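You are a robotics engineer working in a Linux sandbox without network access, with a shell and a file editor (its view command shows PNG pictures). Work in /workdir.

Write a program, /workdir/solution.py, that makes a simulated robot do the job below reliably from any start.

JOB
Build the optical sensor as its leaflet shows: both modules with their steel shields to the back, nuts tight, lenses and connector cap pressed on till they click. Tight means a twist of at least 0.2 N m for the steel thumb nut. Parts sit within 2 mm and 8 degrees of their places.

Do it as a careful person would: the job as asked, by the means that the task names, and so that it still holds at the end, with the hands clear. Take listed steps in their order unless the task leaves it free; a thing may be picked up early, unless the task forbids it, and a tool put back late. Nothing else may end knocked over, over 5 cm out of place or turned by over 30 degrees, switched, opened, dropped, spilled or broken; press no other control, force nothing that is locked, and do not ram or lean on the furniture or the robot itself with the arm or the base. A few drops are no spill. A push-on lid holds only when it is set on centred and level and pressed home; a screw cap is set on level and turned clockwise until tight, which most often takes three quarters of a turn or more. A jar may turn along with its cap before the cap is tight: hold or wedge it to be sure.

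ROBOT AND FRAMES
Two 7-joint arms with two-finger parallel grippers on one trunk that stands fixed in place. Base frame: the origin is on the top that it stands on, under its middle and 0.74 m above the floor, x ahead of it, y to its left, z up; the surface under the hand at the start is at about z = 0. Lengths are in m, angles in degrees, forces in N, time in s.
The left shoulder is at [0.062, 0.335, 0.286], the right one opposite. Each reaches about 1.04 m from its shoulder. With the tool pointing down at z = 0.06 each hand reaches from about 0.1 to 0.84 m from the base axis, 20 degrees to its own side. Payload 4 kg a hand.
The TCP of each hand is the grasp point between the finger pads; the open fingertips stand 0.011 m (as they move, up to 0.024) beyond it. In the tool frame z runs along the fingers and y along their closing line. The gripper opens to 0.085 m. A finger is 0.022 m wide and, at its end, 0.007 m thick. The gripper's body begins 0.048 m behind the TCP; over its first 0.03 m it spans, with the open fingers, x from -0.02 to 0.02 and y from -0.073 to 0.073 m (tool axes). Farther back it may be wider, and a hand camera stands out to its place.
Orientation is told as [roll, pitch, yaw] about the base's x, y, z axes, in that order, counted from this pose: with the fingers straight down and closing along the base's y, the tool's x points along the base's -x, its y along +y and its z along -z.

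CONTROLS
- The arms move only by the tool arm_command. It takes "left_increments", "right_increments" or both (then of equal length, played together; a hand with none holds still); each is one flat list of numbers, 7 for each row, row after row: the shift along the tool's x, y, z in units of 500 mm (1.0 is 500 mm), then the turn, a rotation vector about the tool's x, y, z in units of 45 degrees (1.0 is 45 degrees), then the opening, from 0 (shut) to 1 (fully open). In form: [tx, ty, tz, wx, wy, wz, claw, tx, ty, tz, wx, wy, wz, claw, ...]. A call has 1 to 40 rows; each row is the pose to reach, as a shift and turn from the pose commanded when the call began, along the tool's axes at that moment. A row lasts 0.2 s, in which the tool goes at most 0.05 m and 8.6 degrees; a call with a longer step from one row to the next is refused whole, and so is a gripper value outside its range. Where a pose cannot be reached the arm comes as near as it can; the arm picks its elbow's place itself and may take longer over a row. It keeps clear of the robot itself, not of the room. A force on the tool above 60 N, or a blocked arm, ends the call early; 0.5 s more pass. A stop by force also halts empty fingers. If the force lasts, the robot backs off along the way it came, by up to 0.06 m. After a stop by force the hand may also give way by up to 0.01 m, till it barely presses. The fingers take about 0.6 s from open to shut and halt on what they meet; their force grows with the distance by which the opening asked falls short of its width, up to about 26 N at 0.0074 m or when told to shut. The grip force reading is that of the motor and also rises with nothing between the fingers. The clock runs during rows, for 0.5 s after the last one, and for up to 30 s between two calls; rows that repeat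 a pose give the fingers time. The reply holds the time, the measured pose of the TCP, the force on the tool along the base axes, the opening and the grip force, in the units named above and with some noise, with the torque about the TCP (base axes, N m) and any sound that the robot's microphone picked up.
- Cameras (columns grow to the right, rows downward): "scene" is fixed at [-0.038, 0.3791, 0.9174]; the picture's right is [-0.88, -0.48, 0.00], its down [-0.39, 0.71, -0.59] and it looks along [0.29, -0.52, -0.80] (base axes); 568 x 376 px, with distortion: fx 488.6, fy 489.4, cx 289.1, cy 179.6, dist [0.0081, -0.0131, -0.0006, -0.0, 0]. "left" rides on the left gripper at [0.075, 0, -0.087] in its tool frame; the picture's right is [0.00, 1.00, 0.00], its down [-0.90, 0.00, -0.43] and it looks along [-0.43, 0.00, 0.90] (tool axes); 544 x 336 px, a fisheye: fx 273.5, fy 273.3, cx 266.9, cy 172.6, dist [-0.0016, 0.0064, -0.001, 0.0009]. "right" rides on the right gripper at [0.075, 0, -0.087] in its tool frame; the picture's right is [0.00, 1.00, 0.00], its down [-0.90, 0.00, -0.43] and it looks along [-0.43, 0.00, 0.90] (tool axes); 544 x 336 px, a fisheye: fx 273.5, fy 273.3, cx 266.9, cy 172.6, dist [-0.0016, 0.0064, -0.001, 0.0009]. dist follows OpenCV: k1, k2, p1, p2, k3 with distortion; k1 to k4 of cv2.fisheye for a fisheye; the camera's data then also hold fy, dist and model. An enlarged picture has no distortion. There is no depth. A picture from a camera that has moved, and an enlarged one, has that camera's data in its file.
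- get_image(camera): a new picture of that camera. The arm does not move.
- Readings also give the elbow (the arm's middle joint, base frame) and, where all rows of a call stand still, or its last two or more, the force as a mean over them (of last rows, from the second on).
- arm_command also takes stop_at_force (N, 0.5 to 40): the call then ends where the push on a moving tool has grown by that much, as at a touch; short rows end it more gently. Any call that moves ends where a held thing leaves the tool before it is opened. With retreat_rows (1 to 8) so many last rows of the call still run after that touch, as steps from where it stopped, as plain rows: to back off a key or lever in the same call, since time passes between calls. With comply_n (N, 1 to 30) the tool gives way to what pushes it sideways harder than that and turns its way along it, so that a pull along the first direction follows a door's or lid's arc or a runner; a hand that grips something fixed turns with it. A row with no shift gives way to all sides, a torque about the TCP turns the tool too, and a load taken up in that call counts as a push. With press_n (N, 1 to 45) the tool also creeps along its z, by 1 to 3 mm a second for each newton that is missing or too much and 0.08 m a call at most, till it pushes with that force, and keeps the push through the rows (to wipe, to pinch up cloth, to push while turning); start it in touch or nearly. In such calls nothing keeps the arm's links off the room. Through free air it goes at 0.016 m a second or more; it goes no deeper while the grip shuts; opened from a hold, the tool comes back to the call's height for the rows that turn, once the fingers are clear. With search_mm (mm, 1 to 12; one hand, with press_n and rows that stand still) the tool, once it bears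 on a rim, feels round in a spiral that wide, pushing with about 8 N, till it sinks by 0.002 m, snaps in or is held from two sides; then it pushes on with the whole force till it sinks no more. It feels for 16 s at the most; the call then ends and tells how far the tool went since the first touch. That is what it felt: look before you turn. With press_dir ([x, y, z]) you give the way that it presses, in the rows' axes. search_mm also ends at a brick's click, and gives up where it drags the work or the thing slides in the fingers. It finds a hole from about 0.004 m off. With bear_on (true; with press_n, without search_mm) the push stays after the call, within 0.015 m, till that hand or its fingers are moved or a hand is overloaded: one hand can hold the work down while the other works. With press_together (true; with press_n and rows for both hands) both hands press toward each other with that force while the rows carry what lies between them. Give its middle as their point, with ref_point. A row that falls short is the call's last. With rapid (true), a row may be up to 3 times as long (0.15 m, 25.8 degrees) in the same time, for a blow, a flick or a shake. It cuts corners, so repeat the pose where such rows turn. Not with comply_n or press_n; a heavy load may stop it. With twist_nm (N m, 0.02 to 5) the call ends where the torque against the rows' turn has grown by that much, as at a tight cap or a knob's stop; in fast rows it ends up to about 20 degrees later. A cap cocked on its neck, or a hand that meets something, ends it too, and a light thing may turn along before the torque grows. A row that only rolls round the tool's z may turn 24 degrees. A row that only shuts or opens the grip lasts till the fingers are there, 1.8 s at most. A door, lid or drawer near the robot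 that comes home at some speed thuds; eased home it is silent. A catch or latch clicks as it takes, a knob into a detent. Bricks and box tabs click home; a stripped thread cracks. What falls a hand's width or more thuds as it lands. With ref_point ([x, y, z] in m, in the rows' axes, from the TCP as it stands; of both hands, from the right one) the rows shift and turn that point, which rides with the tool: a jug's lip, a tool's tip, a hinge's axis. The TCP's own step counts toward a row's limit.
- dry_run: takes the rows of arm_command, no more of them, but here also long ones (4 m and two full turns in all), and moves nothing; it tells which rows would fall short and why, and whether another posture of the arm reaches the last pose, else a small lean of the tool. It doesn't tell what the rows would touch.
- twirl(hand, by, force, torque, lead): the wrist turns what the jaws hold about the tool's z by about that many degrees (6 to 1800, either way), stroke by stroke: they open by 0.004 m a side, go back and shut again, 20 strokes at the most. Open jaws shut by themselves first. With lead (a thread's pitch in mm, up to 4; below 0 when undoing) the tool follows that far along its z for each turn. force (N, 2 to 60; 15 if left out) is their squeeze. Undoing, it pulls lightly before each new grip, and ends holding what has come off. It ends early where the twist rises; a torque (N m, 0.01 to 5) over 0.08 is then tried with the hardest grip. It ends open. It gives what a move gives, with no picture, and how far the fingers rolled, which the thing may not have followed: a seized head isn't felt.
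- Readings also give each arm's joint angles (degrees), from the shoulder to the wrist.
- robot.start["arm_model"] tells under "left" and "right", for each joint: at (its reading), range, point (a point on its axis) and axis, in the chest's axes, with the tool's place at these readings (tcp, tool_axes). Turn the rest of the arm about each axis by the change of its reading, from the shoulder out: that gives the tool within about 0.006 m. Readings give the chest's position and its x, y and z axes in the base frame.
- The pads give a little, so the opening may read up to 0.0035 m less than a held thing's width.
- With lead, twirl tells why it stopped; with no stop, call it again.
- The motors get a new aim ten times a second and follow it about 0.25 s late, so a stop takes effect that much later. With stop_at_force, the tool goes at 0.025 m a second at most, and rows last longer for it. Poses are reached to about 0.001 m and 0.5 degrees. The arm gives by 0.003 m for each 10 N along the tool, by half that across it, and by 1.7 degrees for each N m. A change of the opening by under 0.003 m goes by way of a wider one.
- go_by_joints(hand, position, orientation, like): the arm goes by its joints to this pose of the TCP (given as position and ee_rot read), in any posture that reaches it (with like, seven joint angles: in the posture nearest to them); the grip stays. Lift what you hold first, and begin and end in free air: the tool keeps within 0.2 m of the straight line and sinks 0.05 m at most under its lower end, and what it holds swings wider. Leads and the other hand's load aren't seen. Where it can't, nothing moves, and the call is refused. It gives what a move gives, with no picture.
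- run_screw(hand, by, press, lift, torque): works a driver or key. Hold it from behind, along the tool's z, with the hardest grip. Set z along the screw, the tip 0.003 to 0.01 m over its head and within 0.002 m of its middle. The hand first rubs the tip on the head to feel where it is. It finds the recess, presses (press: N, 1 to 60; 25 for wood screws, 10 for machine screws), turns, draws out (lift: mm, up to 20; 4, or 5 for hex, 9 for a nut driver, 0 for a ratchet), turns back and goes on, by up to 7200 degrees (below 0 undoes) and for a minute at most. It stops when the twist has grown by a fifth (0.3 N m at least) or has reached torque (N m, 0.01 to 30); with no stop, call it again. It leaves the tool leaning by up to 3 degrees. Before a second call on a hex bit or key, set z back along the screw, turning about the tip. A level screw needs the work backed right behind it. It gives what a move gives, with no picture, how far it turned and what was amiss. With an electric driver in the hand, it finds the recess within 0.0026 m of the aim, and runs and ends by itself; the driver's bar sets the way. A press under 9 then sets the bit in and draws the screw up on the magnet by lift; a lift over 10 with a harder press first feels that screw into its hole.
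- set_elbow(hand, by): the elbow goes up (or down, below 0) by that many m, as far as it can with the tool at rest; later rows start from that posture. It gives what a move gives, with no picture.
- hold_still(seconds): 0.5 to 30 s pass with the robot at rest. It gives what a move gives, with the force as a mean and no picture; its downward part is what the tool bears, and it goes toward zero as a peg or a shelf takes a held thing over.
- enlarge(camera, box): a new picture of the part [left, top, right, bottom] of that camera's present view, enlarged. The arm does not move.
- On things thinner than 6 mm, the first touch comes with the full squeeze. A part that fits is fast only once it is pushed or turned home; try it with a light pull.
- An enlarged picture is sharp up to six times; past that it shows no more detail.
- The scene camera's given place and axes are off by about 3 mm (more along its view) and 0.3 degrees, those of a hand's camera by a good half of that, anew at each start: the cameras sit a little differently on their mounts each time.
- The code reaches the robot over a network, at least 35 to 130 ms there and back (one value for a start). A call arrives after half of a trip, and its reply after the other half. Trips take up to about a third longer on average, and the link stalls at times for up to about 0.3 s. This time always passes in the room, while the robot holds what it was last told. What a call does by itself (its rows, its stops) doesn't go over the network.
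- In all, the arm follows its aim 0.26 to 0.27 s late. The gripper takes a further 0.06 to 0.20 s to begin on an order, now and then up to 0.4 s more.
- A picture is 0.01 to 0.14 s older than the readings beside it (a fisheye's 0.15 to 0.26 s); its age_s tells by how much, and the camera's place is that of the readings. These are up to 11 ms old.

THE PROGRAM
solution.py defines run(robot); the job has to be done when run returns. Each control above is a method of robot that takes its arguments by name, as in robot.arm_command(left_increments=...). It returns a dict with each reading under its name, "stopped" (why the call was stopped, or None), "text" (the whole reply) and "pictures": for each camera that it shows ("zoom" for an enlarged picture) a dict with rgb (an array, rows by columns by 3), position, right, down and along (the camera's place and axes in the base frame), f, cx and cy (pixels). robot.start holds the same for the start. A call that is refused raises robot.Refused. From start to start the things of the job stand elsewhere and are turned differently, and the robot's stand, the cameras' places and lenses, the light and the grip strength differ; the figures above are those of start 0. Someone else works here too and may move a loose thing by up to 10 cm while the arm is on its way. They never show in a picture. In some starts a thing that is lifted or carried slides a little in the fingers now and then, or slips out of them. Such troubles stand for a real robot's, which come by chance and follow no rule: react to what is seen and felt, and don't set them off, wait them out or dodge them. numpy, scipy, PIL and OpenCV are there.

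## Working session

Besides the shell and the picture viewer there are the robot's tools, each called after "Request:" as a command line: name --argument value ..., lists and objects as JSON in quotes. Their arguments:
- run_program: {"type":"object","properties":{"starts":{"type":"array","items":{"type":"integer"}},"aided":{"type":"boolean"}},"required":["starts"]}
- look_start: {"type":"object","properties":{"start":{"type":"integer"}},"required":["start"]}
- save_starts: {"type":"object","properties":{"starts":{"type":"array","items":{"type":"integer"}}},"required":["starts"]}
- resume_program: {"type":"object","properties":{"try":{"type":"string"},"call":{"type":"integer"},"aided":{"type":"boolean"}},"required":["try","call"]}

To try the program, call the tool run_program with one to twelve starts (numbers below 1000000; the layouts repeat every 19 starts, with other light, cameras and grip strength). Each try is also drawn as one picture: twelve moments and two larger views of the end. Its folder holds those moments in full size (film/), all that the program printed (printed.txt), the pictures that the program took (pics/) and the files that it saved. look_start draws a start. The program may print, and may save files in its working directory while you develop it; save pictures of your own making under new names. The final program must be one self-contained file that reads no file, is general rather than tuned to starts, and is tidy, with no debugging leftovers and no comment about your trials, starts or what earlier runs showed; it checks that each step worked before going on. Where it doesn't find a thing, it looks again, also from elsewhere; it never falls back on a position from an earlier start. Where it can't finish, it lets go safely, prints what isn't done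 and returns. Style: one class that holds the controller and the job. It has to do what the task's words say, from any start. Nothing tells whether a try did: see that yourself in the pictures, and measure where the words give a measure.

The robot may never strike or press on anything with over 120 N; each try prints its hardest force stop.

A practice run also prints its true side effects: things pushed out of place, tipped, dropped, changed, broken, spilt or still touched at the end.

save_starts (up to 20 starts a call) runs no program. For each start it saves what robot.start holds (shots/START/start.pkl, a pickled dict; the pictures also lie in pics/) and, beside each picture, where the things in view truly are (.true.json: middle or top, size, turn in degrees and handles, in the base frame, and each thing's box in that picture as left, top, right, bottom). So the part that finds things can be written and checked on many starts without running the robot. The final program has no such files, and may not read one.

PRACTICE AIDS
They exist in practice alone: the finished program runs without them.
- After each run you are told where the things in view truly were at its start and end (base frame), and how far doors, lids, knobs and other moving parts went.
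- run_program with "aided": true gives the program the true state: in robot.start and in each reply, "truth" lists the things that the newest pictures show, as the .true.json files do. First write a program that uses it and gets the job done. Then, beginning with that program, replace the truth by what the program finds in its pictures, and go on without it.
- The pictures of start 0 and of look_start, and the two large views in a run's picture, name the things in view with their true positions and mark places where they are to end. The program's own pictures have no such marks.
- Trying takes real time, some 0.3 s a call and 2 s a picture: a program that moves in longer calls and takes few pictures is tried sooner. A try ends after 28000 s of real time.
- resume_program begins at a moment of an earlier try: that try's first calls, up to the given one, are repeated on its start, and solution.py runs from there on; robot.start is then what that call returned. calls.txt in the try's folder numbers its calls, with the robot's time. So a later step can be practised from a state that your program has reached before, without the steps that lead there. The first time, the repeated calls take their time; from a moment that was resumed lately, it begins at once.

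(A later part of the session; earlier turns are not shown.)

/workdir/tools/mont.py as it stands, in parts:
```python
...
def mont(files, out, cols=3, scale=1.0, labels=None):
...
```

View /workdir/start0/pics/000_scene.png

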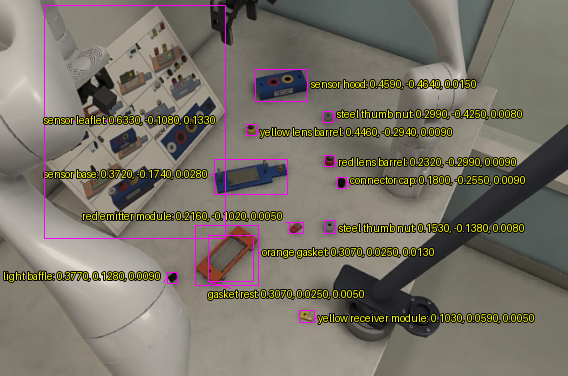

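```bash
cd /workdir; cat dev/geo.py; cat dev/g4.py; cat dev/m1.py dev/m2.py; cat tools/*.py; python3 - <<'E'
import pickle,json
s=pickle.load(open('shots/3/start.pkl','rb'))
print({k:(v if k not in('pictures','text','arm_model') else '...') for k,v in s.items()})
print({k:{a:(b if a!='rgb' else b.shape) for a,b in v.items()} for k,v in s['pictures'].items()})
print(json.load(open('shots/3/pics/000_scene.true.json'))['things'][:3])
E
```

```text
import numpy as np, cv2, pickle, sys
from scipy.spatial.transform import Rotation as Rot
from scipy.optimize import least_squares
sys.path.insert(0,'/workdir/tools')
from mont import mont
np.set_printoptions(precision=3,suppress=True,linewidth=200)
def T6(v):
    T=np.eye(4); T[:3,:3]=Rot.from_rotvec(v[3:6]).as_matrix(); T[:3,3]=v[:3]; return T
def flat(x,y,z,yaw): return T6(np.array([x,y,z,0,0,np.radians(yaw)]))
def camT(p):
    A=np.c_[p['right'],p['down'],p['along']]; u,_,vt=np.linalg.svd(A)
    T=np.eye(4); T[:3,:3]=u@vt; T[:3,3]=p['position']; return T
def app(T,X): return X@T[:3,:3].T+T[:3,3]
def proj(p,C,X):
    c=(X-C[:3,3])@C[:3,:3]; return c[:,:2]/c[:,2:]*p['f']+[p['cx'],p['cy']]
def box(x0,x1,y0,y1,z0,z1=None):
    return np.array([(x,y,z) for z in ([z0] if z1 is None else [z0,z1]) for x in (x0,x1) for y in (y0,y1)])/1000.
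def rbox(x0,x1,y0,y1,z0,z1,b):
    return np.vstack([box(x0,x1,y0+b,y1-b,z0+b,z1-b),box(x0+b,x1-b,y0,y1,z0+b,z1-b),box(x0+b,x1-b,y0+b,y1-b,z0,z1)])
def cyl(x,y,*rz):
    a=np.linspace(0,2*np.pi,48,endpoint=False)
    return np.vstack([np.c_[x+r*np.cos(a),y+r*np.sin(a),z+0*a] for r,z in rz])/1000.
def cues(rgb,wb=None):
    I=cv2.GaussianBlur(rgb.astype(np.float32),(0,0),0.8)
    if wb is None:
        s=I[::4,::4].reshape(-1,3); s=s[(s.max(1)-s.min(1)<0.3*s.max(1))&(s.max(1)>60)]; wb=np.median(s/s.mean(1,keepdims=True),0)
    I=I/wb.astype(np.float32); R,G,B=I.transpose(2,0,1); S=R+G+B+30
    return dict(blue=(B-R)/S*3,red=(R-G)/S*2.2,yellow=(G-B)/S*3,green=(G-R)/S*3,warm=(R-B)/S*2.2,dark=-np.log(S)*0.7,lum=S/np.median(S)*2)
def outline(V,T,p,C,step=5):
    uv=proj(p,C,app(T,V)); h=cv2.convexHull(uv.astype(np.float32),returnPoints=False)[:,0]
    a,b=h,np.roll(h,-1); d=uv[b]-uv[a]; L=np.hypot(*d.T); cum=np.r_[0,np.cumsum(L)]
    s=np.arange(step/2,cum[-1],step); k=np.searchsorted(cum,s)-1; t=(s-cum[k])/L[k]
    n=np.c_[d[k,1],-d[k,0]]/L[k,None]
    if np.sum(n*(uv[a[k]]-uv.mean(0)))<0: n=-n
    return a[k],b[k],t[:,None],n
def search(img,uv,n,rng,sign):
    s=np.arange(-rng-1,rng+1.01,0.5); P=(uv[:,None]+n[:,None]*s[None,:,None]).astype(np.float32)
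    v=cv2.remap(img,P[...,0],P[...,1],cv2.INTER_LINEAR,borderMode=cv2.BORDER_CONSTANT,borderValue=np.nan)
    g=np.nan_to_num(v[:,:-4]-v[:,4:]); g=np.abs(g) if sign==0 else g*sign; s=s[2:-2]
    k=np.clip(np.argmax(g*np.exp(-0.5*(s/rng)**2),1),1,len(s)-2); i=np.arange(len(k))
    for _ in range(3):
        k=np.clip(k+(g[i,k+1]>g[i,k]).astype(int)-(g[i,k-1]>g[i,k]),1,len(s)-2)
    a,b,c=g[i,k-1],g[i,k],g[i,k+1]; off=np.clip(0.5*(a-c)/np.minimum(a-2*b+c,-1e-6),-1,1)
    return s[k]+0.5*off,b
def bundle(views,shapes,params,free,rngs=(12,8,5,3,2,2),thr=0.08,show=None,cols=3,verbose=True):
    """shapes(P)-> list of (V,cue,sign); P has x,y,z,yaw and camera corr c0..c5 (mm, deg)"""
    P=dict(params); Cs=[camT(v['pic']) for v in views]; Q=[cues(v['pic']['rgb']) for v in views]
    def pose(P): return T6(np.r_[P['x'],P['y'],P['z'],0,0,0]/1000)@T6(np.radians([0,0,0,P.get('rx',0),P.get('ry',0),0]))@flat(0,0,0,P['yaw'])
    def corr(P): return T6(np.r_[[P['c%d'%i]/1000 for i in range(3)],np.radians([P['c%d'%i] for i in range(3,6)])])
    def pic(P,v): p=v['pic']; return dict(f=p['f']*(1+P.get('df',0)/100),cx=p['cx']+P.get('du',0),cy=p['cy']+P.get('dv',0))
    for rng in rngs:
        obs=[];S=shapes(P);T=pose(P)
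        for j,v in enumerate(views):
            C=Cs[j]@corr(P); p=pic(P,v)
            for k,(V,cue,sg) in enumerate(S):
                a,b,t,n=outline(V,T,p,C); uv=proj(p,C,app(T,V[a]*(1-t)+V[b]*t))
                if not len(uv): continue
                d,g=search(Q[j][cue],uv,n,rng*max(1,p['f']/800),sg); m=g>thr
                obs.append((j,k,a[m],b[m],t[m],n[m],(uv+n*d[:,None])[m]))
        def res(x,split=False):
            Pn={**P,**dict(zip(free,x))};S=shapes(Pn);T=pose(Pn);K=corr(Pn);CC=[c@K for c in Cs]
            r=[np.sum((proj(pic(Pn,views[j]),CC[j],app(T,S[k][0][a]*(1-t)+S[k][0][b]*t))-q)*n,1) for j,k,a,b,t,n,q in obs]
            return r if split else np.r_[np.concatenate(r),(x-x0)*0.02]
        x0=np.array([P[k] for k in free],float)
        o=least_squares(res,x0,loss='cauchy',f_scale=max(0.5,rng/5),max_nfev=12,diff_step=None)
        P.update(zip(free,o.x))
    r=res(o.x,True)
    if verbose:
        print({k:round(float(P[k]),2) for k in free})
        print('per view mad',np.array([np.median(np.abs(np.concatenate([q for q,ob in zip(r,obs) if ob[0]==j]))) for j in range(len(views))]))
    if show:
        ims=[];S=shapes(P);T=pose(P)
        for j in show:
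            im=cv2.resize(views[j]['pic']['rgb'],None,fx=1.5,fy=1.5,interpolation=cv2.INTER_CUBIC);C=Cs[j]@corr(P);p=pic(P,views[j])
            for V,cue,sg in S:
                a,b,t,n=outline(V,T,p,C,3); uv=proj(p,C,app(T,V[a]*(1-t)+V[b]*t))
                for u in np.round((uv+0.5)*1.5-0.5).astype(int):
                    if 0<=u[0]<im.shape[1] and 0<=u[1]<im.shape[0]: im[u[1],u[0]]=(0,255,255)
            ims.append(im)
        mont(ims,'/workdir/out/m1.png',cols)
    return P
def rectify(v,P,z,ext,ppm=10):
    T=flat(P['x']/1000,P['y']/1000,P['z']/1000,P['yaw']);K=T6(np.r_[[P['c%d'%i]/1000 for i in range(3)],np.radians([P['c%d'%i] for i in range(3,6)])])
    xs=np.arange(ext[0],ext[1],1/ppm);ys=np.arange(ext[3],ext[2],-1/ppm);X,Y=np.meshgrid(xs,ys)
    uv=proj(v['pic'],camT(v['pic'])@K,app(T,np.c_[X.ravel(),Y.ravel(),z+0*X.ravel()]/1000)).astype(np.float32).reshape(*X.shape,2)
    im=cv2.remap(v['pic']['rgb'],uv[...,0],uv[...,1],cv2.INTER_CUBIC)
    for x in range(int(np.ceil(ext[0]/5))*5,int(ext[1]),5):
        for y in range(int(np.ceil(ext[2]/5))*5,int(ext[3]),5):
            cv2.circle(im,(int((x-ext[0])*ppm),int((ext[3]-y)*ppm)),2 if x%10==0 and y%10==0 else 1,(0,255,255) if x and y else (255,0,255),-1)
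    return im
Z={'c%d'%i:0. for i in range(6)}; CAL=list(Z)
def guess(v,name):
    t=[t for t in v['truth'] if t['name']==name][0]; return dict(x=t['centre'][0]*1000,y=t['centre'][1]*1000,z=0.,yaw=t['yaw'])
def multi(items,P,free,rngs=(5,3,2,1.5),thr=0.08,verbose=True):
    """items: (view, prefix, shapes)"""
    P=dict(P); Cs=[camT(v['pic']) for v,_,_ in items]; Q=[cues(v['pic']['rgb']) for v,_,_ in items]
    def pose(P,n): return flat(P[n+'x']/1000,P[n+'y']/1000,P['z']/1000,P[n+'yaw'])
    def corr(P): return T6(np.r_[[P['c%d'%i]/1000 for i in range(3)],np.radians([P['c%d'%i] for i in range(3,6)])])
    def pic(P,v): p=v['pic']; return dict(f=p['f']*(1+P.get('df',0)/100),cx=p['cx']+P.get('du',0),cy=p['cy']+P.get('dv',0))
    for rng in rngs:
        obs=[]
        for j,(v,nm,sh) in enumerate(items):
            C=Cs[j]@corr(P); p=pic(P,v); T=pose(P,nm)
            for k,(V,cue,sg) in enumerate(sh(P)):
                a,b,t,n=outline(V,T,p,C,7); uv=proj(p,C,app(T,V[a]*(1-t)+V[b]*t))
                if not len(uv): continue
                d,g=search(Q[j][cue],uv,n,rng*max(1,p['f']/800),sg); m=g>thr
                obs.append((j,k,a[m],b[m],t[m],n[m],(uv+n*d[:,None])[m]))
        sc=[np.linalg.norm(Cs[j][:3,3]-pose(P,nm)[:3,3])/v['pic']['f']*1e4 for j,(v,nm,_) in enumerate(items)]
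        def res(x,split=False):
            Pn={**P,**dict(zip(free,x))};K=corr(Pn);CC=[c@K for c in Cs];S={}
            for _,nm,sh in items:
                if nm not in S: S[nm]=(sh(Pn),pose(Pn,nm))
            r=[]
            for j,k,a,b,t,n,q in obs:
                s,T=S[items[j][1]];V=s[k][0]
                r.append(np.sum((proj(pic(Pn,items[j][0]),CC[j],app(T,V[a]*(1-t)+V[b]*t))-q)*n,1)*sc[j])
            return r if split else np.r_[np.concatenate(r),(x-x0)*0.02]
        x0=np.array([P[k] for k in free],float)
        o=least_squares(res,x0,loss='cauchy',f_scale=max(1,rng/2),max_nfev=8)
        P.update(zip(free,o.x))
    r=res(o.x,True)
    if verbose:
        print({k:round(float(P[k]),2) for k in free})
        print('per view mad (0.1mm)',np.array([np.median(np.abs(np.concatenate([q for q,ob in zip(r,obs) if ob[0]==j]))) for j in range(len(items))]).round(1))
    return P
from geo import *
L=pickle.load(open('/workdir/runs/006_start9/e3.pkl','rb'))
B=pickle.load(open('/workdir/out/Pbase2.pkl','rb'))
P={k:B[k] for k in CAL}; P.update(z=0,df=0,du=0,dv=0)
def put(n,x,y,yaw): P.update({n+'x':x,n+'y':y,n+'yaw':yaw})
put('B',252.51,-175.05,-94.29);put('H',467.54,-35.78,-94.66);put('M',227.26,-43.28,120.59);put('F',324.23,-155.52,133.05);put('L',354,-99,0);put('C',391,-145,0)
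P.update(BL=63.7,BW=27.8,BH=7.8,Bh=4.75,ph=11.3,pl=35,pw=19,ro=15.1,ri=8.9,ma=7.25,ml=12.8,MH=6,sw=5.7,s0=2,s1=11.2,sz=7,dy=-4,dr=2.8,dz=6.8,fa=3.9,fl=16.5,FH=15,lr=8.7,LH=16,cr=9.3,CH=14)
shB=lambda P:[(rbox(-P['BL'],P['BL'],-P['BW'],P['BW'],P['Bh'],P['BH'],1),'blue',1),(box(-P['pl'],P['pl'],-P['pw'],P['pw'],P['ph']),'blue',-1)]
shH=lambda P:[(cyl(s*19,0,(P['ro'],30)),'warm',1) for s in (1,-1)]+[(box(-64,64,-28,28,30),'lum',0)]
shM=lambda P:[(rbox(-P['ma'],P['ma'],-P['ml'],P['ml'],P['MH']-2,P['MH'],0.7),'red',1),(box(-P['sw'],P['sw'],P['s0'],P['s1'],P['sz']),'red',-1),(cyl(0,P['dy'],(P['dr'],P['dz'])),'red',-1)]
shF=lambda P:[(rbox(-P['fa'],P['fa'],-P['fl'],P['fl'],P['FH']-2,P['FH'],0.7),'dark',1)]
shL=lambda P:[(cyl(0,0,(P['lr'],P['LH'])),'red',-1)]
shC=lambda P:[(cyl(0,0,(P['cr'],P['CH'])),'dark',1)]
it=[(L[i],'L',shL) for i in (21,22,23)]+[(L[i],'C',shC) for i in (24,25,26)]
P=multi(it,P,'Lx Ly lr LH Cx Cy cr CH'.split(),rngs=(12,8,5,3))
it+=[(L[i],'B',shB) for i in range(13)]+[(L[i],'H',shH) for i in range(27,31)]+[(L[i],'M',shM) for i in range(13,17)]+[(L[i],'F',shF) for i in range(17,21)]
free=[k for k in P if k not in ('Lyaw','Cyaw','df','du','dv')]
P=multi(it,P,free,rngs=(3,2))
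P=multi(it,P,free+['df','du','dv'],rngs=(2,2))
pickle.dump(P,open('/workdir/out/Pall.pkl','wb'))
def run(robot):
    e=M(robot); h='right'
    for a in ('left','right'): park(e,a); e.sync(a)
    for a in ('scene','left','right'): e.upd(robot.get_image(camera=a))
    e.goto(h,[0.36,-0.2,0.25],-90)
    try:
        for name,w,z0,zt,opts,tgt,ztop,zend in (('orange gasket',0.056,0.010,0.0007,(0,180),(0,0),0.060,0.008),
              ('circuit board',0.040,0,0.002,(0,180),(0,0),0.026,0.0114),
              ('red emitter module',0.015,0,0.003,(90,270),(-19,0),0.028,0.0164),
              ('yellow receiver module',0.026,0,0.003,(0,180),(19,0),0.028,0.0164),
              ('light baffle',0.008,0,0.008,(90,270),(0,0),0.028,0.0164),
              ('sensor hood',0.056,0,0.012,(0,180),(0,0),0.060,0.013)):
            off,d,zg=e.pick(h,name,w,z0+zt,opts,tgt); dz=zg-z0
            p,R=e.over(h,off,d,tgt,ztop+dz)
            square(e,h,e.pose(h)[0]-[0,0,0.03],0.07,'over '+name)
            rep=e.move(h,[*p,zend+dz-0.002],R,step=0.002,stop_at_force=4); e.say(h,'insert',rep)
            print('bottom at',round((e.pose(h)[0][2]-dz)*1000,1),'want',zend*1000)
            e.release(h,w,name)
    finally: e.save('m1.pkl')
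def run(robot):
    e=M(robot); h='right'; e.grip[h]=0.75
    e.truth={}
    for n,c,y in (('sensor base',(0.433,-0.163),-2),('nutA',(0.386,-0.408),0),('nutB',(0.351,0.019),0),('red lens barrel',(0.412,-0.314),0),('connector cap',(0.309,-0.317),0)):
        e.truth[n]=dict(centre=[*c,0],yaw=y)
    def rnd(name,w,zt,tgt,ztop):
        c,_=e.xy(name); e.truth[name]['yaw']=-2
        off,d,zg=e.pick(h,name,w,zt,(0,180),tgt)
        p,R=e.over(h,off,d,tgt,ztop+zg); square(e,h,e.pose(h)[0]-[0,0,0.03],0.05,'over '+name)
        rep=e.move(h,[*p,ztop+zg-0.03],R,step=0.002,stop_at_force=3); e.say(h,'insert',rep)
        print('bottom at',round((e.pose(h)[0][2]-zg)*1000,1)); square(e,h,e.pose(h)[0]-[0,0,0.03],0.05,'on '+name)
        return zg
    try:
        zg=rnd('nutA',0.024,0.004,(-52,0),0.061)
        for k in range(3):
            rep=e.upd(robot.twirl(hand=h,by=1800,force=15,torque=0.3,lead=1.0)); e.sync(h); e.say(h,'twirl',rep); print(rep['text'][-500:] if k==0 else '')
            print('bottom at',round((e.pose(h)[0][2]-zg)*1000,1)); square(e,h,e.pose(h)[0]-[0,0,0.03],0.06,'twirled')
            print([(t['name'],t['centre'],t['yaw']) for t in e.log[-1]['truth'] if 'nut' in t['name'] or 'base' in t['name']])
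            if 'twist' in rep['text'] or 'tight' in rep['text']: break
        e.grip[h]=e.last[h+'_gripper_width']/0.085
        p,R=e.cmd[h]; e.move(h,[*p[:2],0.13],R,step=0.02)
        for name,w,tgt,zt in (('red lens barrel',0.024,(-19,0),0.05),('connector cap',0.02,(88,0),0.026)):
            zg=rnd(name,w,0.007,tgt,zt)
            for f in (8,15,25):
                rep=e.move(h,*e.cmd[h],hold=8,press_n=f); e.say(h,'press %d'%f,rep); print('bottom at',round((e.pose(h)[0][2]-zg)*1000,1))
                if 'click' in rep['text']: break
            e.release(h,w,name)
    finally: e.save('m2.pkl')
import sys, numpy as np
from PIL import Image, ImageDraw
def mont(files, out, cols=3, scale=1.0, labels=None):
    ims=[Image.open(f).convert('RGB') if isinstance(f,str) else Image.fromarray(f) for f in files]
    if scale!=1: ims=[i.resize((int(i.width*scale),int(i.height*scale)),Image.LANCZOS) for i in ims]
    w=max(i.width for i in ims);h=max(i.height for i in ims)
    rows=(len(ims)+cols-1)//cols
    M=Image.new('RGB',(w*cols,h*rows))
    for k,i in enumerate(ims):
        M.paste(i,((k%cols)*w,(k//cols)*h))
        l=labels[k] if labels else (files[k][-32:] if isinstance(files[k],str) else str(k))
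        ImageDraw.Draw(M).text(((k%cols)*w+3,(k//cols)*h+2),l,fill=(255,255,0))
    M.save(out)
if __name__=='__main__':
    mont(sys.argv[4:],sys.argv[1],int(sys.argv[2]),float(sys.argv[3]))
import sys,pickle
sys.path.insert(0,'/workdir/tools')
from mont import mont
L=pickle.load(open(sys.argv[1],'rb')); idx=eval(sys.argv[2]); 
mont([L[i]['pic']['rgb'] for i in idx],sys.argv[3],int(sys.argv[4]),float(sys.argv[5]),[f"{i} {L[i]['tag']}" for i in idx])
{'stopped': None, 'text': '...', 't': 0.0, 'left_position': [0.5413, 0.047, 0.2951], 'left_ee_rot': [0.0, 0.0, 0.0], 'left_contact_force': [-0.1, -0.2, -0.2], 'left_torque': [0.0, 0.05, 0.04], 'left_gripper_width': 0.0853, 'left_finger_force': 0.0, 'left_joint angles': [21.0, 37.1, -19.8, 58.2, 11.8, 86.5, 142.2], 'left_elbow': [0.294, 0.2439, 0.6226], 'right_position': [0.4482, -0.3632, 0.3172], 'right_ee_rot': [0.0, -0.1, 0.0], 'right_contact_force': [0.3, 0.1, -0.1], 'right_torque': [-0.01, -0.02, -0.02], 'right_gripper_width': 0.0852, 'right_finger_force': 0.0, 'right_joint angles': [48.9, 22.2, 76.8, 93.3, -21.8, 81.9, -150.0], 'right_elbow': [0.1783, -0.2124, 0.6727], 'chest position': [0.0001, 0.0, 0.286], 'chest axes': [[1.0, -0.0004, 0.0], [0.0004, 1.0, 0.0], [0.0, 0.0, 1.0]], 'pictures': '...', 'arm_model': '...'}
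{'scene': {'position': array([-0.1267,  0.0556,  1.0413]), 'right': array([-0.3755, -0.9268,  0.    ]), 'down': array([-0.8779,  0.3557, -0.3204]), 'along': array([ 0.297 , -0.1203, -0.9473]), 'f': 422.6, 'cx': 289.1, 'cy': 179.6, 'fy': 423.3, 'dist': array([ 0.0081, -0.0131, -0.0006, -0.    ,  0.    ]), 'model': 'radial', 'age_s': 0.044, 'rgb': (376, 568, 3)}, 'right': {'position': array([ 0.373, -0.364,  0.404]), 'right': array([ 0.0011,  1.    , -0.0015]), 'down': array([ 9.026e-01, -4.000e-04,  4.305e-01]), 'along': array([ 0.4305, -0.0018, -0.9026]), 'f': 273.5, 'cx': 266.9, 'cy': 172.6, 'fy': 273.3, 'dist': array([-0.0016,  0.0064, -0.001 ,  0.0009]), 'model': 'fisheye', 'age_s': 0.223, 'rgb': (336, 544, 3)}, 'left': {'position': array([0.4662, 0.0479, 0.382 ]), 'right': array([ 0.001 ,  1.    , -0.0013]), 'down': array([ 9.028e-01, -3.000e-04,  4.300e-01]), 'along': array([ 0.43  , -0.0016, -0.9028]), 'f': 273.5, 'cx': 266.9, 'cy': 172.6, 'fy': 273.3, 'dist': array([-0.0016,  0.0064, -0.001 ,  0.0009]), 'model': 'fisheye', 'age_s': 0.206, 'rgb': (336, 544, 3)}}
[{'name': 'sensor base', 'centre': [0.41, -0.082, 0.028], 'size': [0.167, 0.056, 0.056], 'yaw': -79.0, 'tilt': 0, 'foot_top_z': [0.0, 0.056], 'box': [230, 92, 290, 135]}, {'name': 'orange gasket', 'centre': [0.307, 0.185, 0.013], 'size': [0.128, 0.056, 0.005], 'yaw': -75.0, 'tilt': 0, 'foot_top_z': [0.01, 0.015], 'box': [152, 156, 206, 201]}, {'name': 'circuit board', 'centre': [0.171, 0.236, 0.006], 'size': [0.072, 0.04, 0.012], 'yaw': -83.0, 'tilt': 0, 'foot_top_z': [0.0, 0.012], 'box': [160, 221, 193, 249]}]
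```

```bash
cd /workdir; python3 tools/show.py runs/010_start11/m1.pkl "range(24)" out/a.png 6 0.5; cat > tools/lay.py <<'E'
import json,glob,pickle,numpy as np,cv2,sys
sys.path.insert(0,'/workdir/tools'); from mont import mont
def things(k):
    T={}
    for f in sorted(glob.glob(f'/workdir/shots/{k}/pics/*.true.json')):
        for t in json.load(open(f))['things']:
            T[(t['name'],round(t['centre'][0],2),round(t['centre'][1],2))]=t
    return list(T.values())
if __name__=='__main__':
    ims=[]
    for k in range(19):
        im=np.full((270,400,3),235,np.uint8)
        px=lambda x,y:(int(200-y*330),int(250-x*330))
        for sg in (1,-1):
            cv2.circle(im,px(0.06,0.33*sg),int(0.26*330),(200,200,200),1); cv2.circle(im,px(0.06,0.33*sg),2,(0,0,0),-1)
        cv2.circle(im,px(0,0),int(.055*330),(0,0,0),-1)
        for t in things(k):
            c=t['centre'];s=t['size'];a=np.radians(t['yaw']);R=np.array([[np.cos(a),-np.sin(a)],[np.sin(a),np.cos(a)]])
            P=np.array([px(*(c[:2]+R@[u*s[0]/2,v*s[1]/2])) for u,v in((1,1),(1,-1),(-1,-1),(-1,1))])
            n=t['name']; col=(0,0,255) if 'base' in n else (0,150,255) if 'hood' in n else (255,120,0) if 'gasket' in n else (0,160,0) if 'board' in n else (255,0,0) if 'red' in n else (200,200,0) if 'yellow' in n else (120,120,120) if 'nut' in n else (255,255,255) if 'leaf' in n else (0,0,0)
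            cv2.fillPoly(im,[P],col)
        ims.append(im)
    mont(ims,'/workdir/out/b.png',4,1,[str(k)+' n=%d'%len(things(k)) for k in range(19)])
E
python3 tools/lay.py
```

```text
(no output)
```

View /workdir/out/a.png

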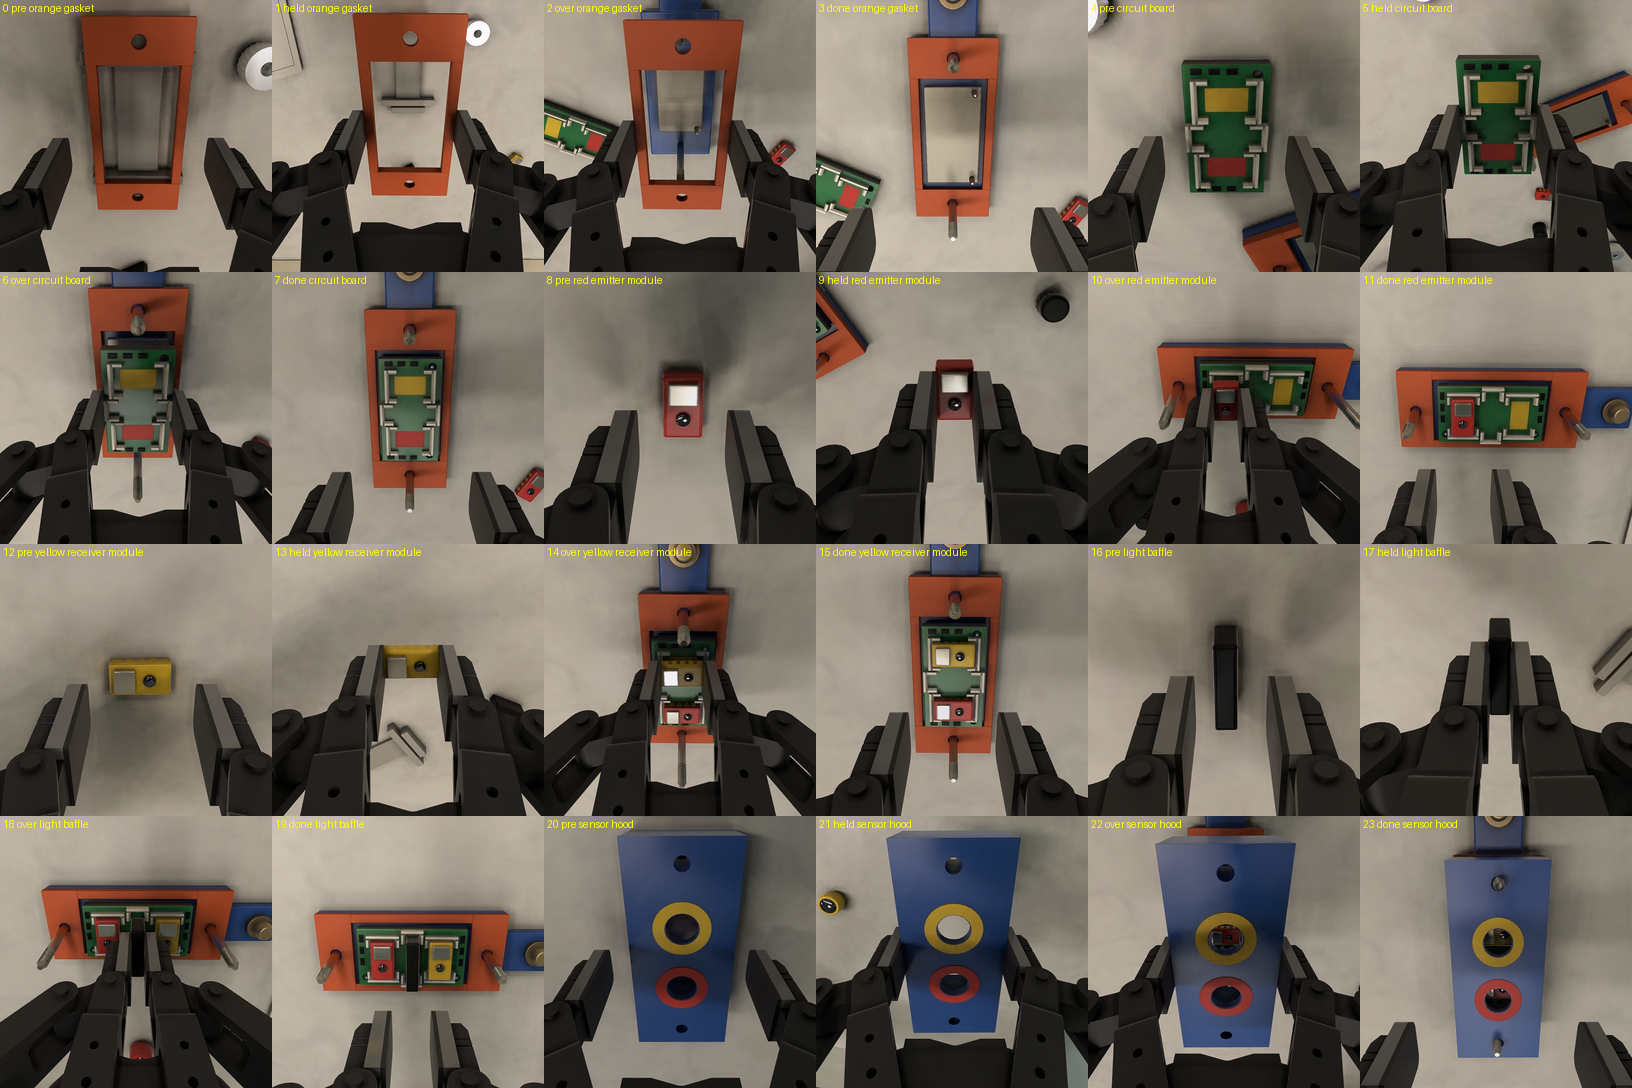

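View /workdir/out/b.png

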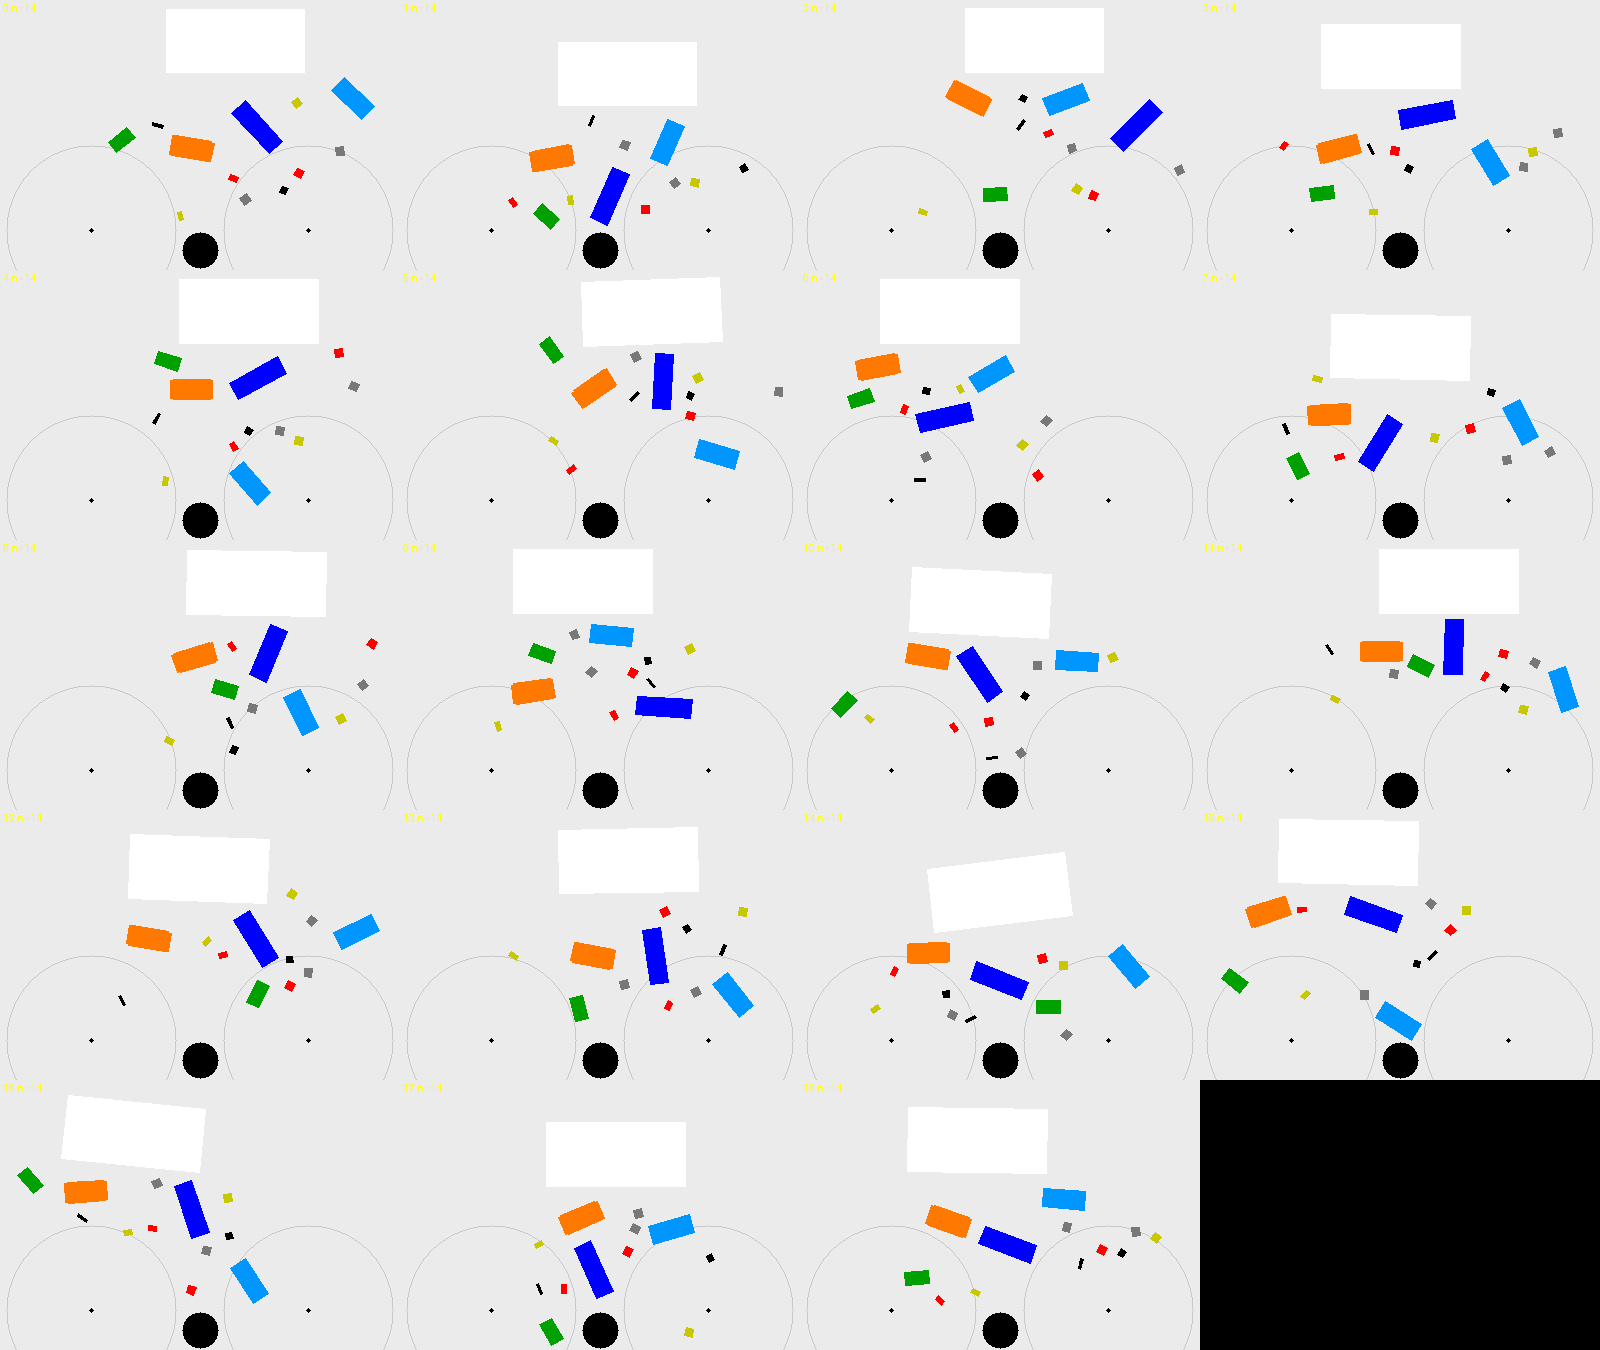

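```bash
cd /workdir; cat dev/m3.py dev/m4.py; cut -c1-420 runs/011_start11/printed.txt | grep -a -E "twirl|bottom|insert" | head -12; echo; cut -c1-380 runs/012_start11/printed.txt | grep -av -E "^(down|shut|up|over)" | head -40; echo; cut -c1-300 runs/013_start11/printed.txt | head -20
```

```text
def run(robot):
    e=M(robot); h='right'; e.grip[h]=e.last[h+'_gripper_width']/0.085
    e.truth={}
    for n,c,y in (('sensor base',(0.433,-0.1622),-2.7),('red lens barrel',(0.412,-0.314),0),('connector cap',(0.309,-0.317),0)):
        e.truth[n]=dict(centre=[*c,0],yaw=y)
    def rnd(name,w,zt,tgt,ztop):
        for k in range(3):
            c,_=e.xy(name); e.truth[name]['yaw']=-2
            off,d,zg=e.pick(h,name,w,zt,(0,180),tgt)
            if e.last[h+'_gripper_width']>0.01: break
            e.upd(robot.get_image(camera=h))
        p,R=e.over(h,off,d,tgt,ztop+zg)
        for k in range(30):
            p0=e.cmd[h][0]
            rep=e.move(h,[*p,p0[2]-(0.001 if k else 0.005)],R,step=0.001); 
            print('  z',round((e.pose(h)[0][2]-zg)*1000,1),rep[h+'_contact_force'],rep.get('heard'))
            if rep.get('heard') or rep[h+'_contact_force'][2]>20: break
        print([k for k in rep if not k.startswith(('left','right'))])
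        return zg
    try:
        rep=e.move(h,*e.cmd[h],grip=0,hold=2); e.say(h,'shut',rep)
        for k in range(8):
            p,R=e.cmd[h]; rep=e.move(h,p,R@Rz(1),hold=3); e.say(h,'turn',rep)
            if abs(rep[h+'_torque'][2])>0.33: break
        e.release(h,0.026,'nut')
        for name,w,tgt,zt in (('red lens barrel',0.024,(-19,0),0.05),('connector cap',0.02,(88,0),0.026)):
            zg=rnd(name,w,0.007,tgt,zt)
            for k in range(6):
                p,R=e.cmd[h]; rep=e.move(h,p+[0,0,0.0007],R,hold=2)
                print('  pull z',round((e.pose(h)[0][2]-zg)*1000,1),rep[h+'_contact_force'],rep.get('heard'))
                if rep.get('heard'): break
            p,R=e.cmd[h]; rep=e.move(h,p-[0,0,0.008],R,step=0.001,stop_at_force=6); e.say(h,'again',rep)
            e.release(h,w,name)
    finally: e.save('m3.pkl')
def run(robot):
    e=M(robot); h='right'; e.grip[h]=e.last[h+'_gripper_width']/0.085
    def tr():
        r=robot.get_image(camera=h)
        return [(t['name'][-4:],t['centre'],t['yaw']) for t in r['truth'] if 'base' in t['name'] or ('nut' in t['name'] and t['centre'][2]>0.03)]
    print(tr())
    rep=e.move(h,*e.cmd[h],grip=0,hold=2); print(tr())
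    for tw in (0.15,0.2,0.25,0.3,0.35,0.4,0.5):
        p,R=e.cmd[h]; rep=e.move(h,p,R@Rz(12),ang=1.5,twist_nm=tw)
        print(tw,rep[h+'_ee_rot'],rep[h+'_torque'],rep[h+'_gripper_width'],rep['stopped'] and rep['stopped'][:90],rep.get('heard'),tr())
        p,R=e.cmd[h]; e.move(h,p,R@Rz(-0.7))
    for tq in (0.3,0.4):
        rep=e.upd(robot.twirl(hand=h,by=90,force=26,torque=tq,lead=1.0)); e.sync(h); e.say(h,'twirl',rep); print(tr())
insert: t=161 p=[ 362.1 -160.    77.1] r=[0.1, -0.1, 177.8] F=[-0.3, 0.5, 0.8] T=[-0.05, -0.05, 0.02] w=0.0246 g=23.4 right joints allow a turn about the tool's z of: [210.0, -280.0] | stopped in row 8 (right hand): the force on the tool changed by as much as was asked; the commanded pose now lies on the row's line, as far along as the tool got
bottom at 48.7
twirl: t=224 p=[ 361.2 -160.8   74.2] r=[0.9, -0.1, -11.9] F=[-0.3, -0.3, 0.5] T=[0.02, -0.01, -0.02] w=0.0376 g=0.0 fingers rolled: 910.0 | strokes: 6
bottom at 45.8
twirl: t=296 p=[ 361.1 -159.9   72.7] r=[0.4, -0.6, -12.5] F=[-0.7, 0.0, -0.1] T=[0.01, 0.02, 0.0] w=0.037 g=0.0 fingers rolled: 900.0 | strokes: 6
bottom at 44.3
twirl: t=346 p=[ 362.  -159.7   71.9] r=[-0.9, 0.1, 139.7] F=[0.5, -1.1, -0.3] T=[-0.01, 0.0, 0.0] w=0.0361 g=0.0 fingers rolled: 372.0 | strokes: 5 | stopped: the twist at the wrist rose to the torque asked for
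bottom at 43.5
insert: t=362 p=[ 394.5 -160.8   70.6] r=[0.2, -0.2, 176.9] F=[-2.0, -1.6, -1.6] T=[-0.04, -0.01, 0.0] w=0.0236 g=24.0 right joints allow a turn about the tool's z of: [210.0, -270.0] | heard: snap | stopped in row 7 (right hand): the force on the tool changed by as much as was asked; the commanded pose now lies on the row's line, as far along as the tool got
bottom at 39.6
bottom at 39.6
bottom at 39.5

turn: t=348 p=[ 361.5 -160.6   70.7] r=[-0.8, -0.2, 139.3] F=[0.7, 1.6, 0.0] T=[-0.05, 0.07, 0.19] w=0.0242 g=23.3 right joints allow a turn about the tool's z of: [170.0, -310.0]
turn: t=349 p=[ 361.5 -160.6   70.7] r=[-0.7, -0.2, 138.6] F=[0.1, -0.7, 2.8] T=[0.04, 0.12, 0.13] w=0.0242 g=23.6 right joints allow a turn about the tool's z of: [170.0, -320.0]
turn: t=351 p=[ 361.5 -160.6   70.7] r=[-0.7, -0.2, 137.4] F=[-0.1, 0.2, -0.7] T=[-0.05, 0.08, 0.19] w=0.0242 g=24.1 right joints allow a turn about the tool's z of: [170.0, -320.0]
turn: t=352 p=[ 361.5 -160.5   70.7] r=[-0.6, -0.2, 136.5] F=[-0.1, -0.5, 0.5] T=[-0.04, 0.02, 0.27] w=0.0242 g=24.2 right joints allow a turn about the tool's z of: [170.0, -320.0]
turn: t=354 p=[ 361.3 -160.5   70.7] r=[-1.0, -0.1, 135.3] F=[-1.3, 1.2, 0.7] T=[-0.07, -0.05, 0.23] w=0.0244 g=24.2 right joints allow a turn about the tool's z of: [170.0, -320.0]
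turn: t=355 p=[ 361.3 -160.5   70.7] r=[-0.9, -0.1, 134.5] F=[0.8, -0.4, -0.4] T=[-0.02, -0.02, 0.2] w=0.0244 g=24.1 right joints allow a turn about the tool's z of: [170.0, -320.0]
turn: t=356 p=[ 361.4 -160.4   70.7] r=[-0.9, -0.3, 133.5] F=[-1.4, 0.1, 0.5] T=[-0.02, 0.06, 0.24] w=0.0244 g=23.8 right joints allow a turn about the tool's z of: [170.0, -320.0]
turn: t=358 p=[ 361.4 -160.5   70.6] r=[-0.8, -0.2, 132.5] F=[1.2, -0.7, 0.2] T=[-0.03, -0.01, 0.18] w=0.0244 g=23.9 right joints allow a turn about the tool's z of: [170.0, -320.0]
open: t=359 p=[ 361.4 -160.5   70.6] r=[-0.8, -0.3, 132.0] F=[0.3, -0.3, 0.6] T=[0.02, -0.03, 0.0] w=0.0344 g=0.1 right joints allow a turn about the tool's z of: [170.0, -320.0]
{'sensor base': ([0.433, -0.163, 0.028], -2.0), 'nut0': ([0.362, -0.16, 0.05], -149.0), 'nut1': ([0.351, 0.019, 0.008], -7.0)}
  z 45.1 [-0.3, 0.1, -0.1] None
  z 44.0 [-0.8, 0.4, -0.7] None
  z 42.9 [-0.3, -0.3, -0.3] None
  z 41.9 [1.1, 0.8, -0.6] None
  z 40.8 [0.0, -0.6, 0.6] None
  z 40.5 [-0.5, 0.2, 1.9] None
  z 39.3 [1.0, 0.9, 2.2] snap
['stopped', 'text', 't', 'chest position', 'chest axes', 'heard', 'truth', 'pictures']
  pull z 39.3 [0.1, -0.7, -0.1] None
  pull z 39.3 [0.0, 0.3, -3.8] None
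  pull z 39.4 [1.0, 0.4, -6.4] None
  pull z 39.4 [0.6, 0.3, -6.5] None
  pull z 42.9 [-1.1, 0.3, 0.4] pop
again: t=388 p=[ 394.  -161.6   69.8] r=[0.2, 0.0, 178.1] F=[-1.1, 1.4, -0.6] T=[-0.15, 0.05, -0.01] w=0.0234 g=24.0 right joints allow a turn about the tool's z of: [210.0, -270.0] | heard: snap | stopped in row 6 (right hand): the force on the tool changed by as much as was asked; the commanded pose now lies on the row's line, as far along as the tool got
open: t=390 p=[ 394.5 -161.2   70.1] r=[0.1, 0.0, 177.6] F=[-0.5, 0.6, 0.7] T=[-0.03, 0.0, 0.01] w=0.0316 g=0.1 right joints allow a turn about the tool's z of: [210.0, -270.0]
{'sensor base': ([0.433, -0.163, 0.028], -2.0), 'red lens barrel': ([0.394, -0.161, 0.048], 165.0)}
  z 19.6 [-0.4, -0.2, -1.0] None
  z 19.6 [0.4, -0.5, 0.8] None
  z 18.6 [-0.7, -0.2, 0.1] None
  z 17.5 [-0.2, 0.6, 0.1] None
  z 16.4 [-0.5, -1.1, 0.5] None
  z 15.5 [0.7, -0.1, 0.1] None
  z 14.4 [1.5, 0.4, -0.3] None
  z 13.8 [0.7, -0.9, -1.4] None
  z 12.4 [0.8, 0.0, 0.4] None
  z 12.2 [-0.5, -0.5, 1.9] None
  z 12.2 [-2.0, -0.9, 5.0] None
  z 12.3 [-2.1, -0.3, 6.1] None
  z 12.1 [-1.8, -1.9, 9.4] None
  z 12.1 [-1.5, -0.3, 8.4] None

[('base', [0.433, -0.163, 0.028], -2.0), (' nut', [0.362, -0.16, 0.05], -146.0)]
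[('base', [0.433, -0.163, 0.028], -2.0), (' nut', [0.362, -0.16, 0.05], -146.0)]
0.15 [-0.7, -0.3, 139.6] [-0.02, -0.02, -0.04] 0.0238 stopped in row 2 (right hand): the torque grew by the amount asked; the commanded pose is  None [('base', [0.433, -0.163, 0.028], -2.0), (' nut', [0.362, -0.16, 0.05], -146.0)]
0.2 [-0.6, -0.3, 140.1] [-0.02, -0.01, -0.09] 0.0238 stopped in row 2 (right hand): the torque grew by the amount asked; the commanded pose is  None [('base', [0.433, -0.163, 0.028], -2.0), (' nut', [0.362, -0.16, 0.05], -146.0)]
0.25 [-0.5, -0.3, 140.5] [0.0, 0.0, -0.1] 0.0238 stopped in row 3 (right hand): the torque grew by the amount asked; the commanded pose is  None [('base', [0.433, -0.163, 0.028], -2.0), (' nut', [0.362, -0.16, 0.05], -146.0)]
0.3 [-0.4, -0.2, 140.0] [-0.01, 0.02, -0.06] 0.0238 stopped in row 3 (right hand): the torque grew by the amount asked; the commanded pose is  None [('base', [0.433, -0.163, 0.028], -2.0), (' nut', [0.362, -0.16, 0.05], -146.0)]
0.35 [-0.3, -0.2, 139.1] [0.0, 0.06, -0.06] 0.0238 stopped in row 3 (right hand): the torque grew by the amount asked; the commanded pose is  None [('base', [0.433, -0.163, 0.028], -2.0), (' nut', [0.362, -0.16, 0.05], -146.0)]
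0.4 [-0.2, -0.3, 128.7] [0.04, -0.03, 0.19] 0.0248 None None [('base', [0.433, -0.163, 0.028], -2.0), (' nut', [0.362, -0.16, 0.05], -147.0)]
0.5 [-0.2, -0.4, 117.0] [-0.01, 0.0, 0.13] 0.0248 None None [('base', [0.433, -0.163, 0.028], -2.0), (' nut', [0.362, -0.16, 0.05], -147.0)]
twirl: t=376 p=[ 361.6 -160.8   70.5] r=[-0.1, -0.4, 101.2] F=[-0.3, 0.6, 0.7] T=[0.0, 0.03, 0.02] w=0.0371 g=0.0 fingers rolled: 11.0 | strokes: 2 | stopped: the twist at the wrist rose to the torque asked for
[('base', [0.433, -0.163, 0.028], -2.0), (' nut', [0.362, -0.16, 0.05], -147.0)]
twirl: t=385 p=[ 362.  -160.    70.7] r=[0.3, -0.4, 11.4] F=[-0.6, -0.1, -0.7] T=[0.01, 0.0, 0.0] w=0.0371 g=0.1 fingers rolled: 90.0 | strokes: 2
[('base', [0.433, -0.163, 0.028], -2.0), (' nut', [0.362, -0.16, 0.05], -148.0)]
```

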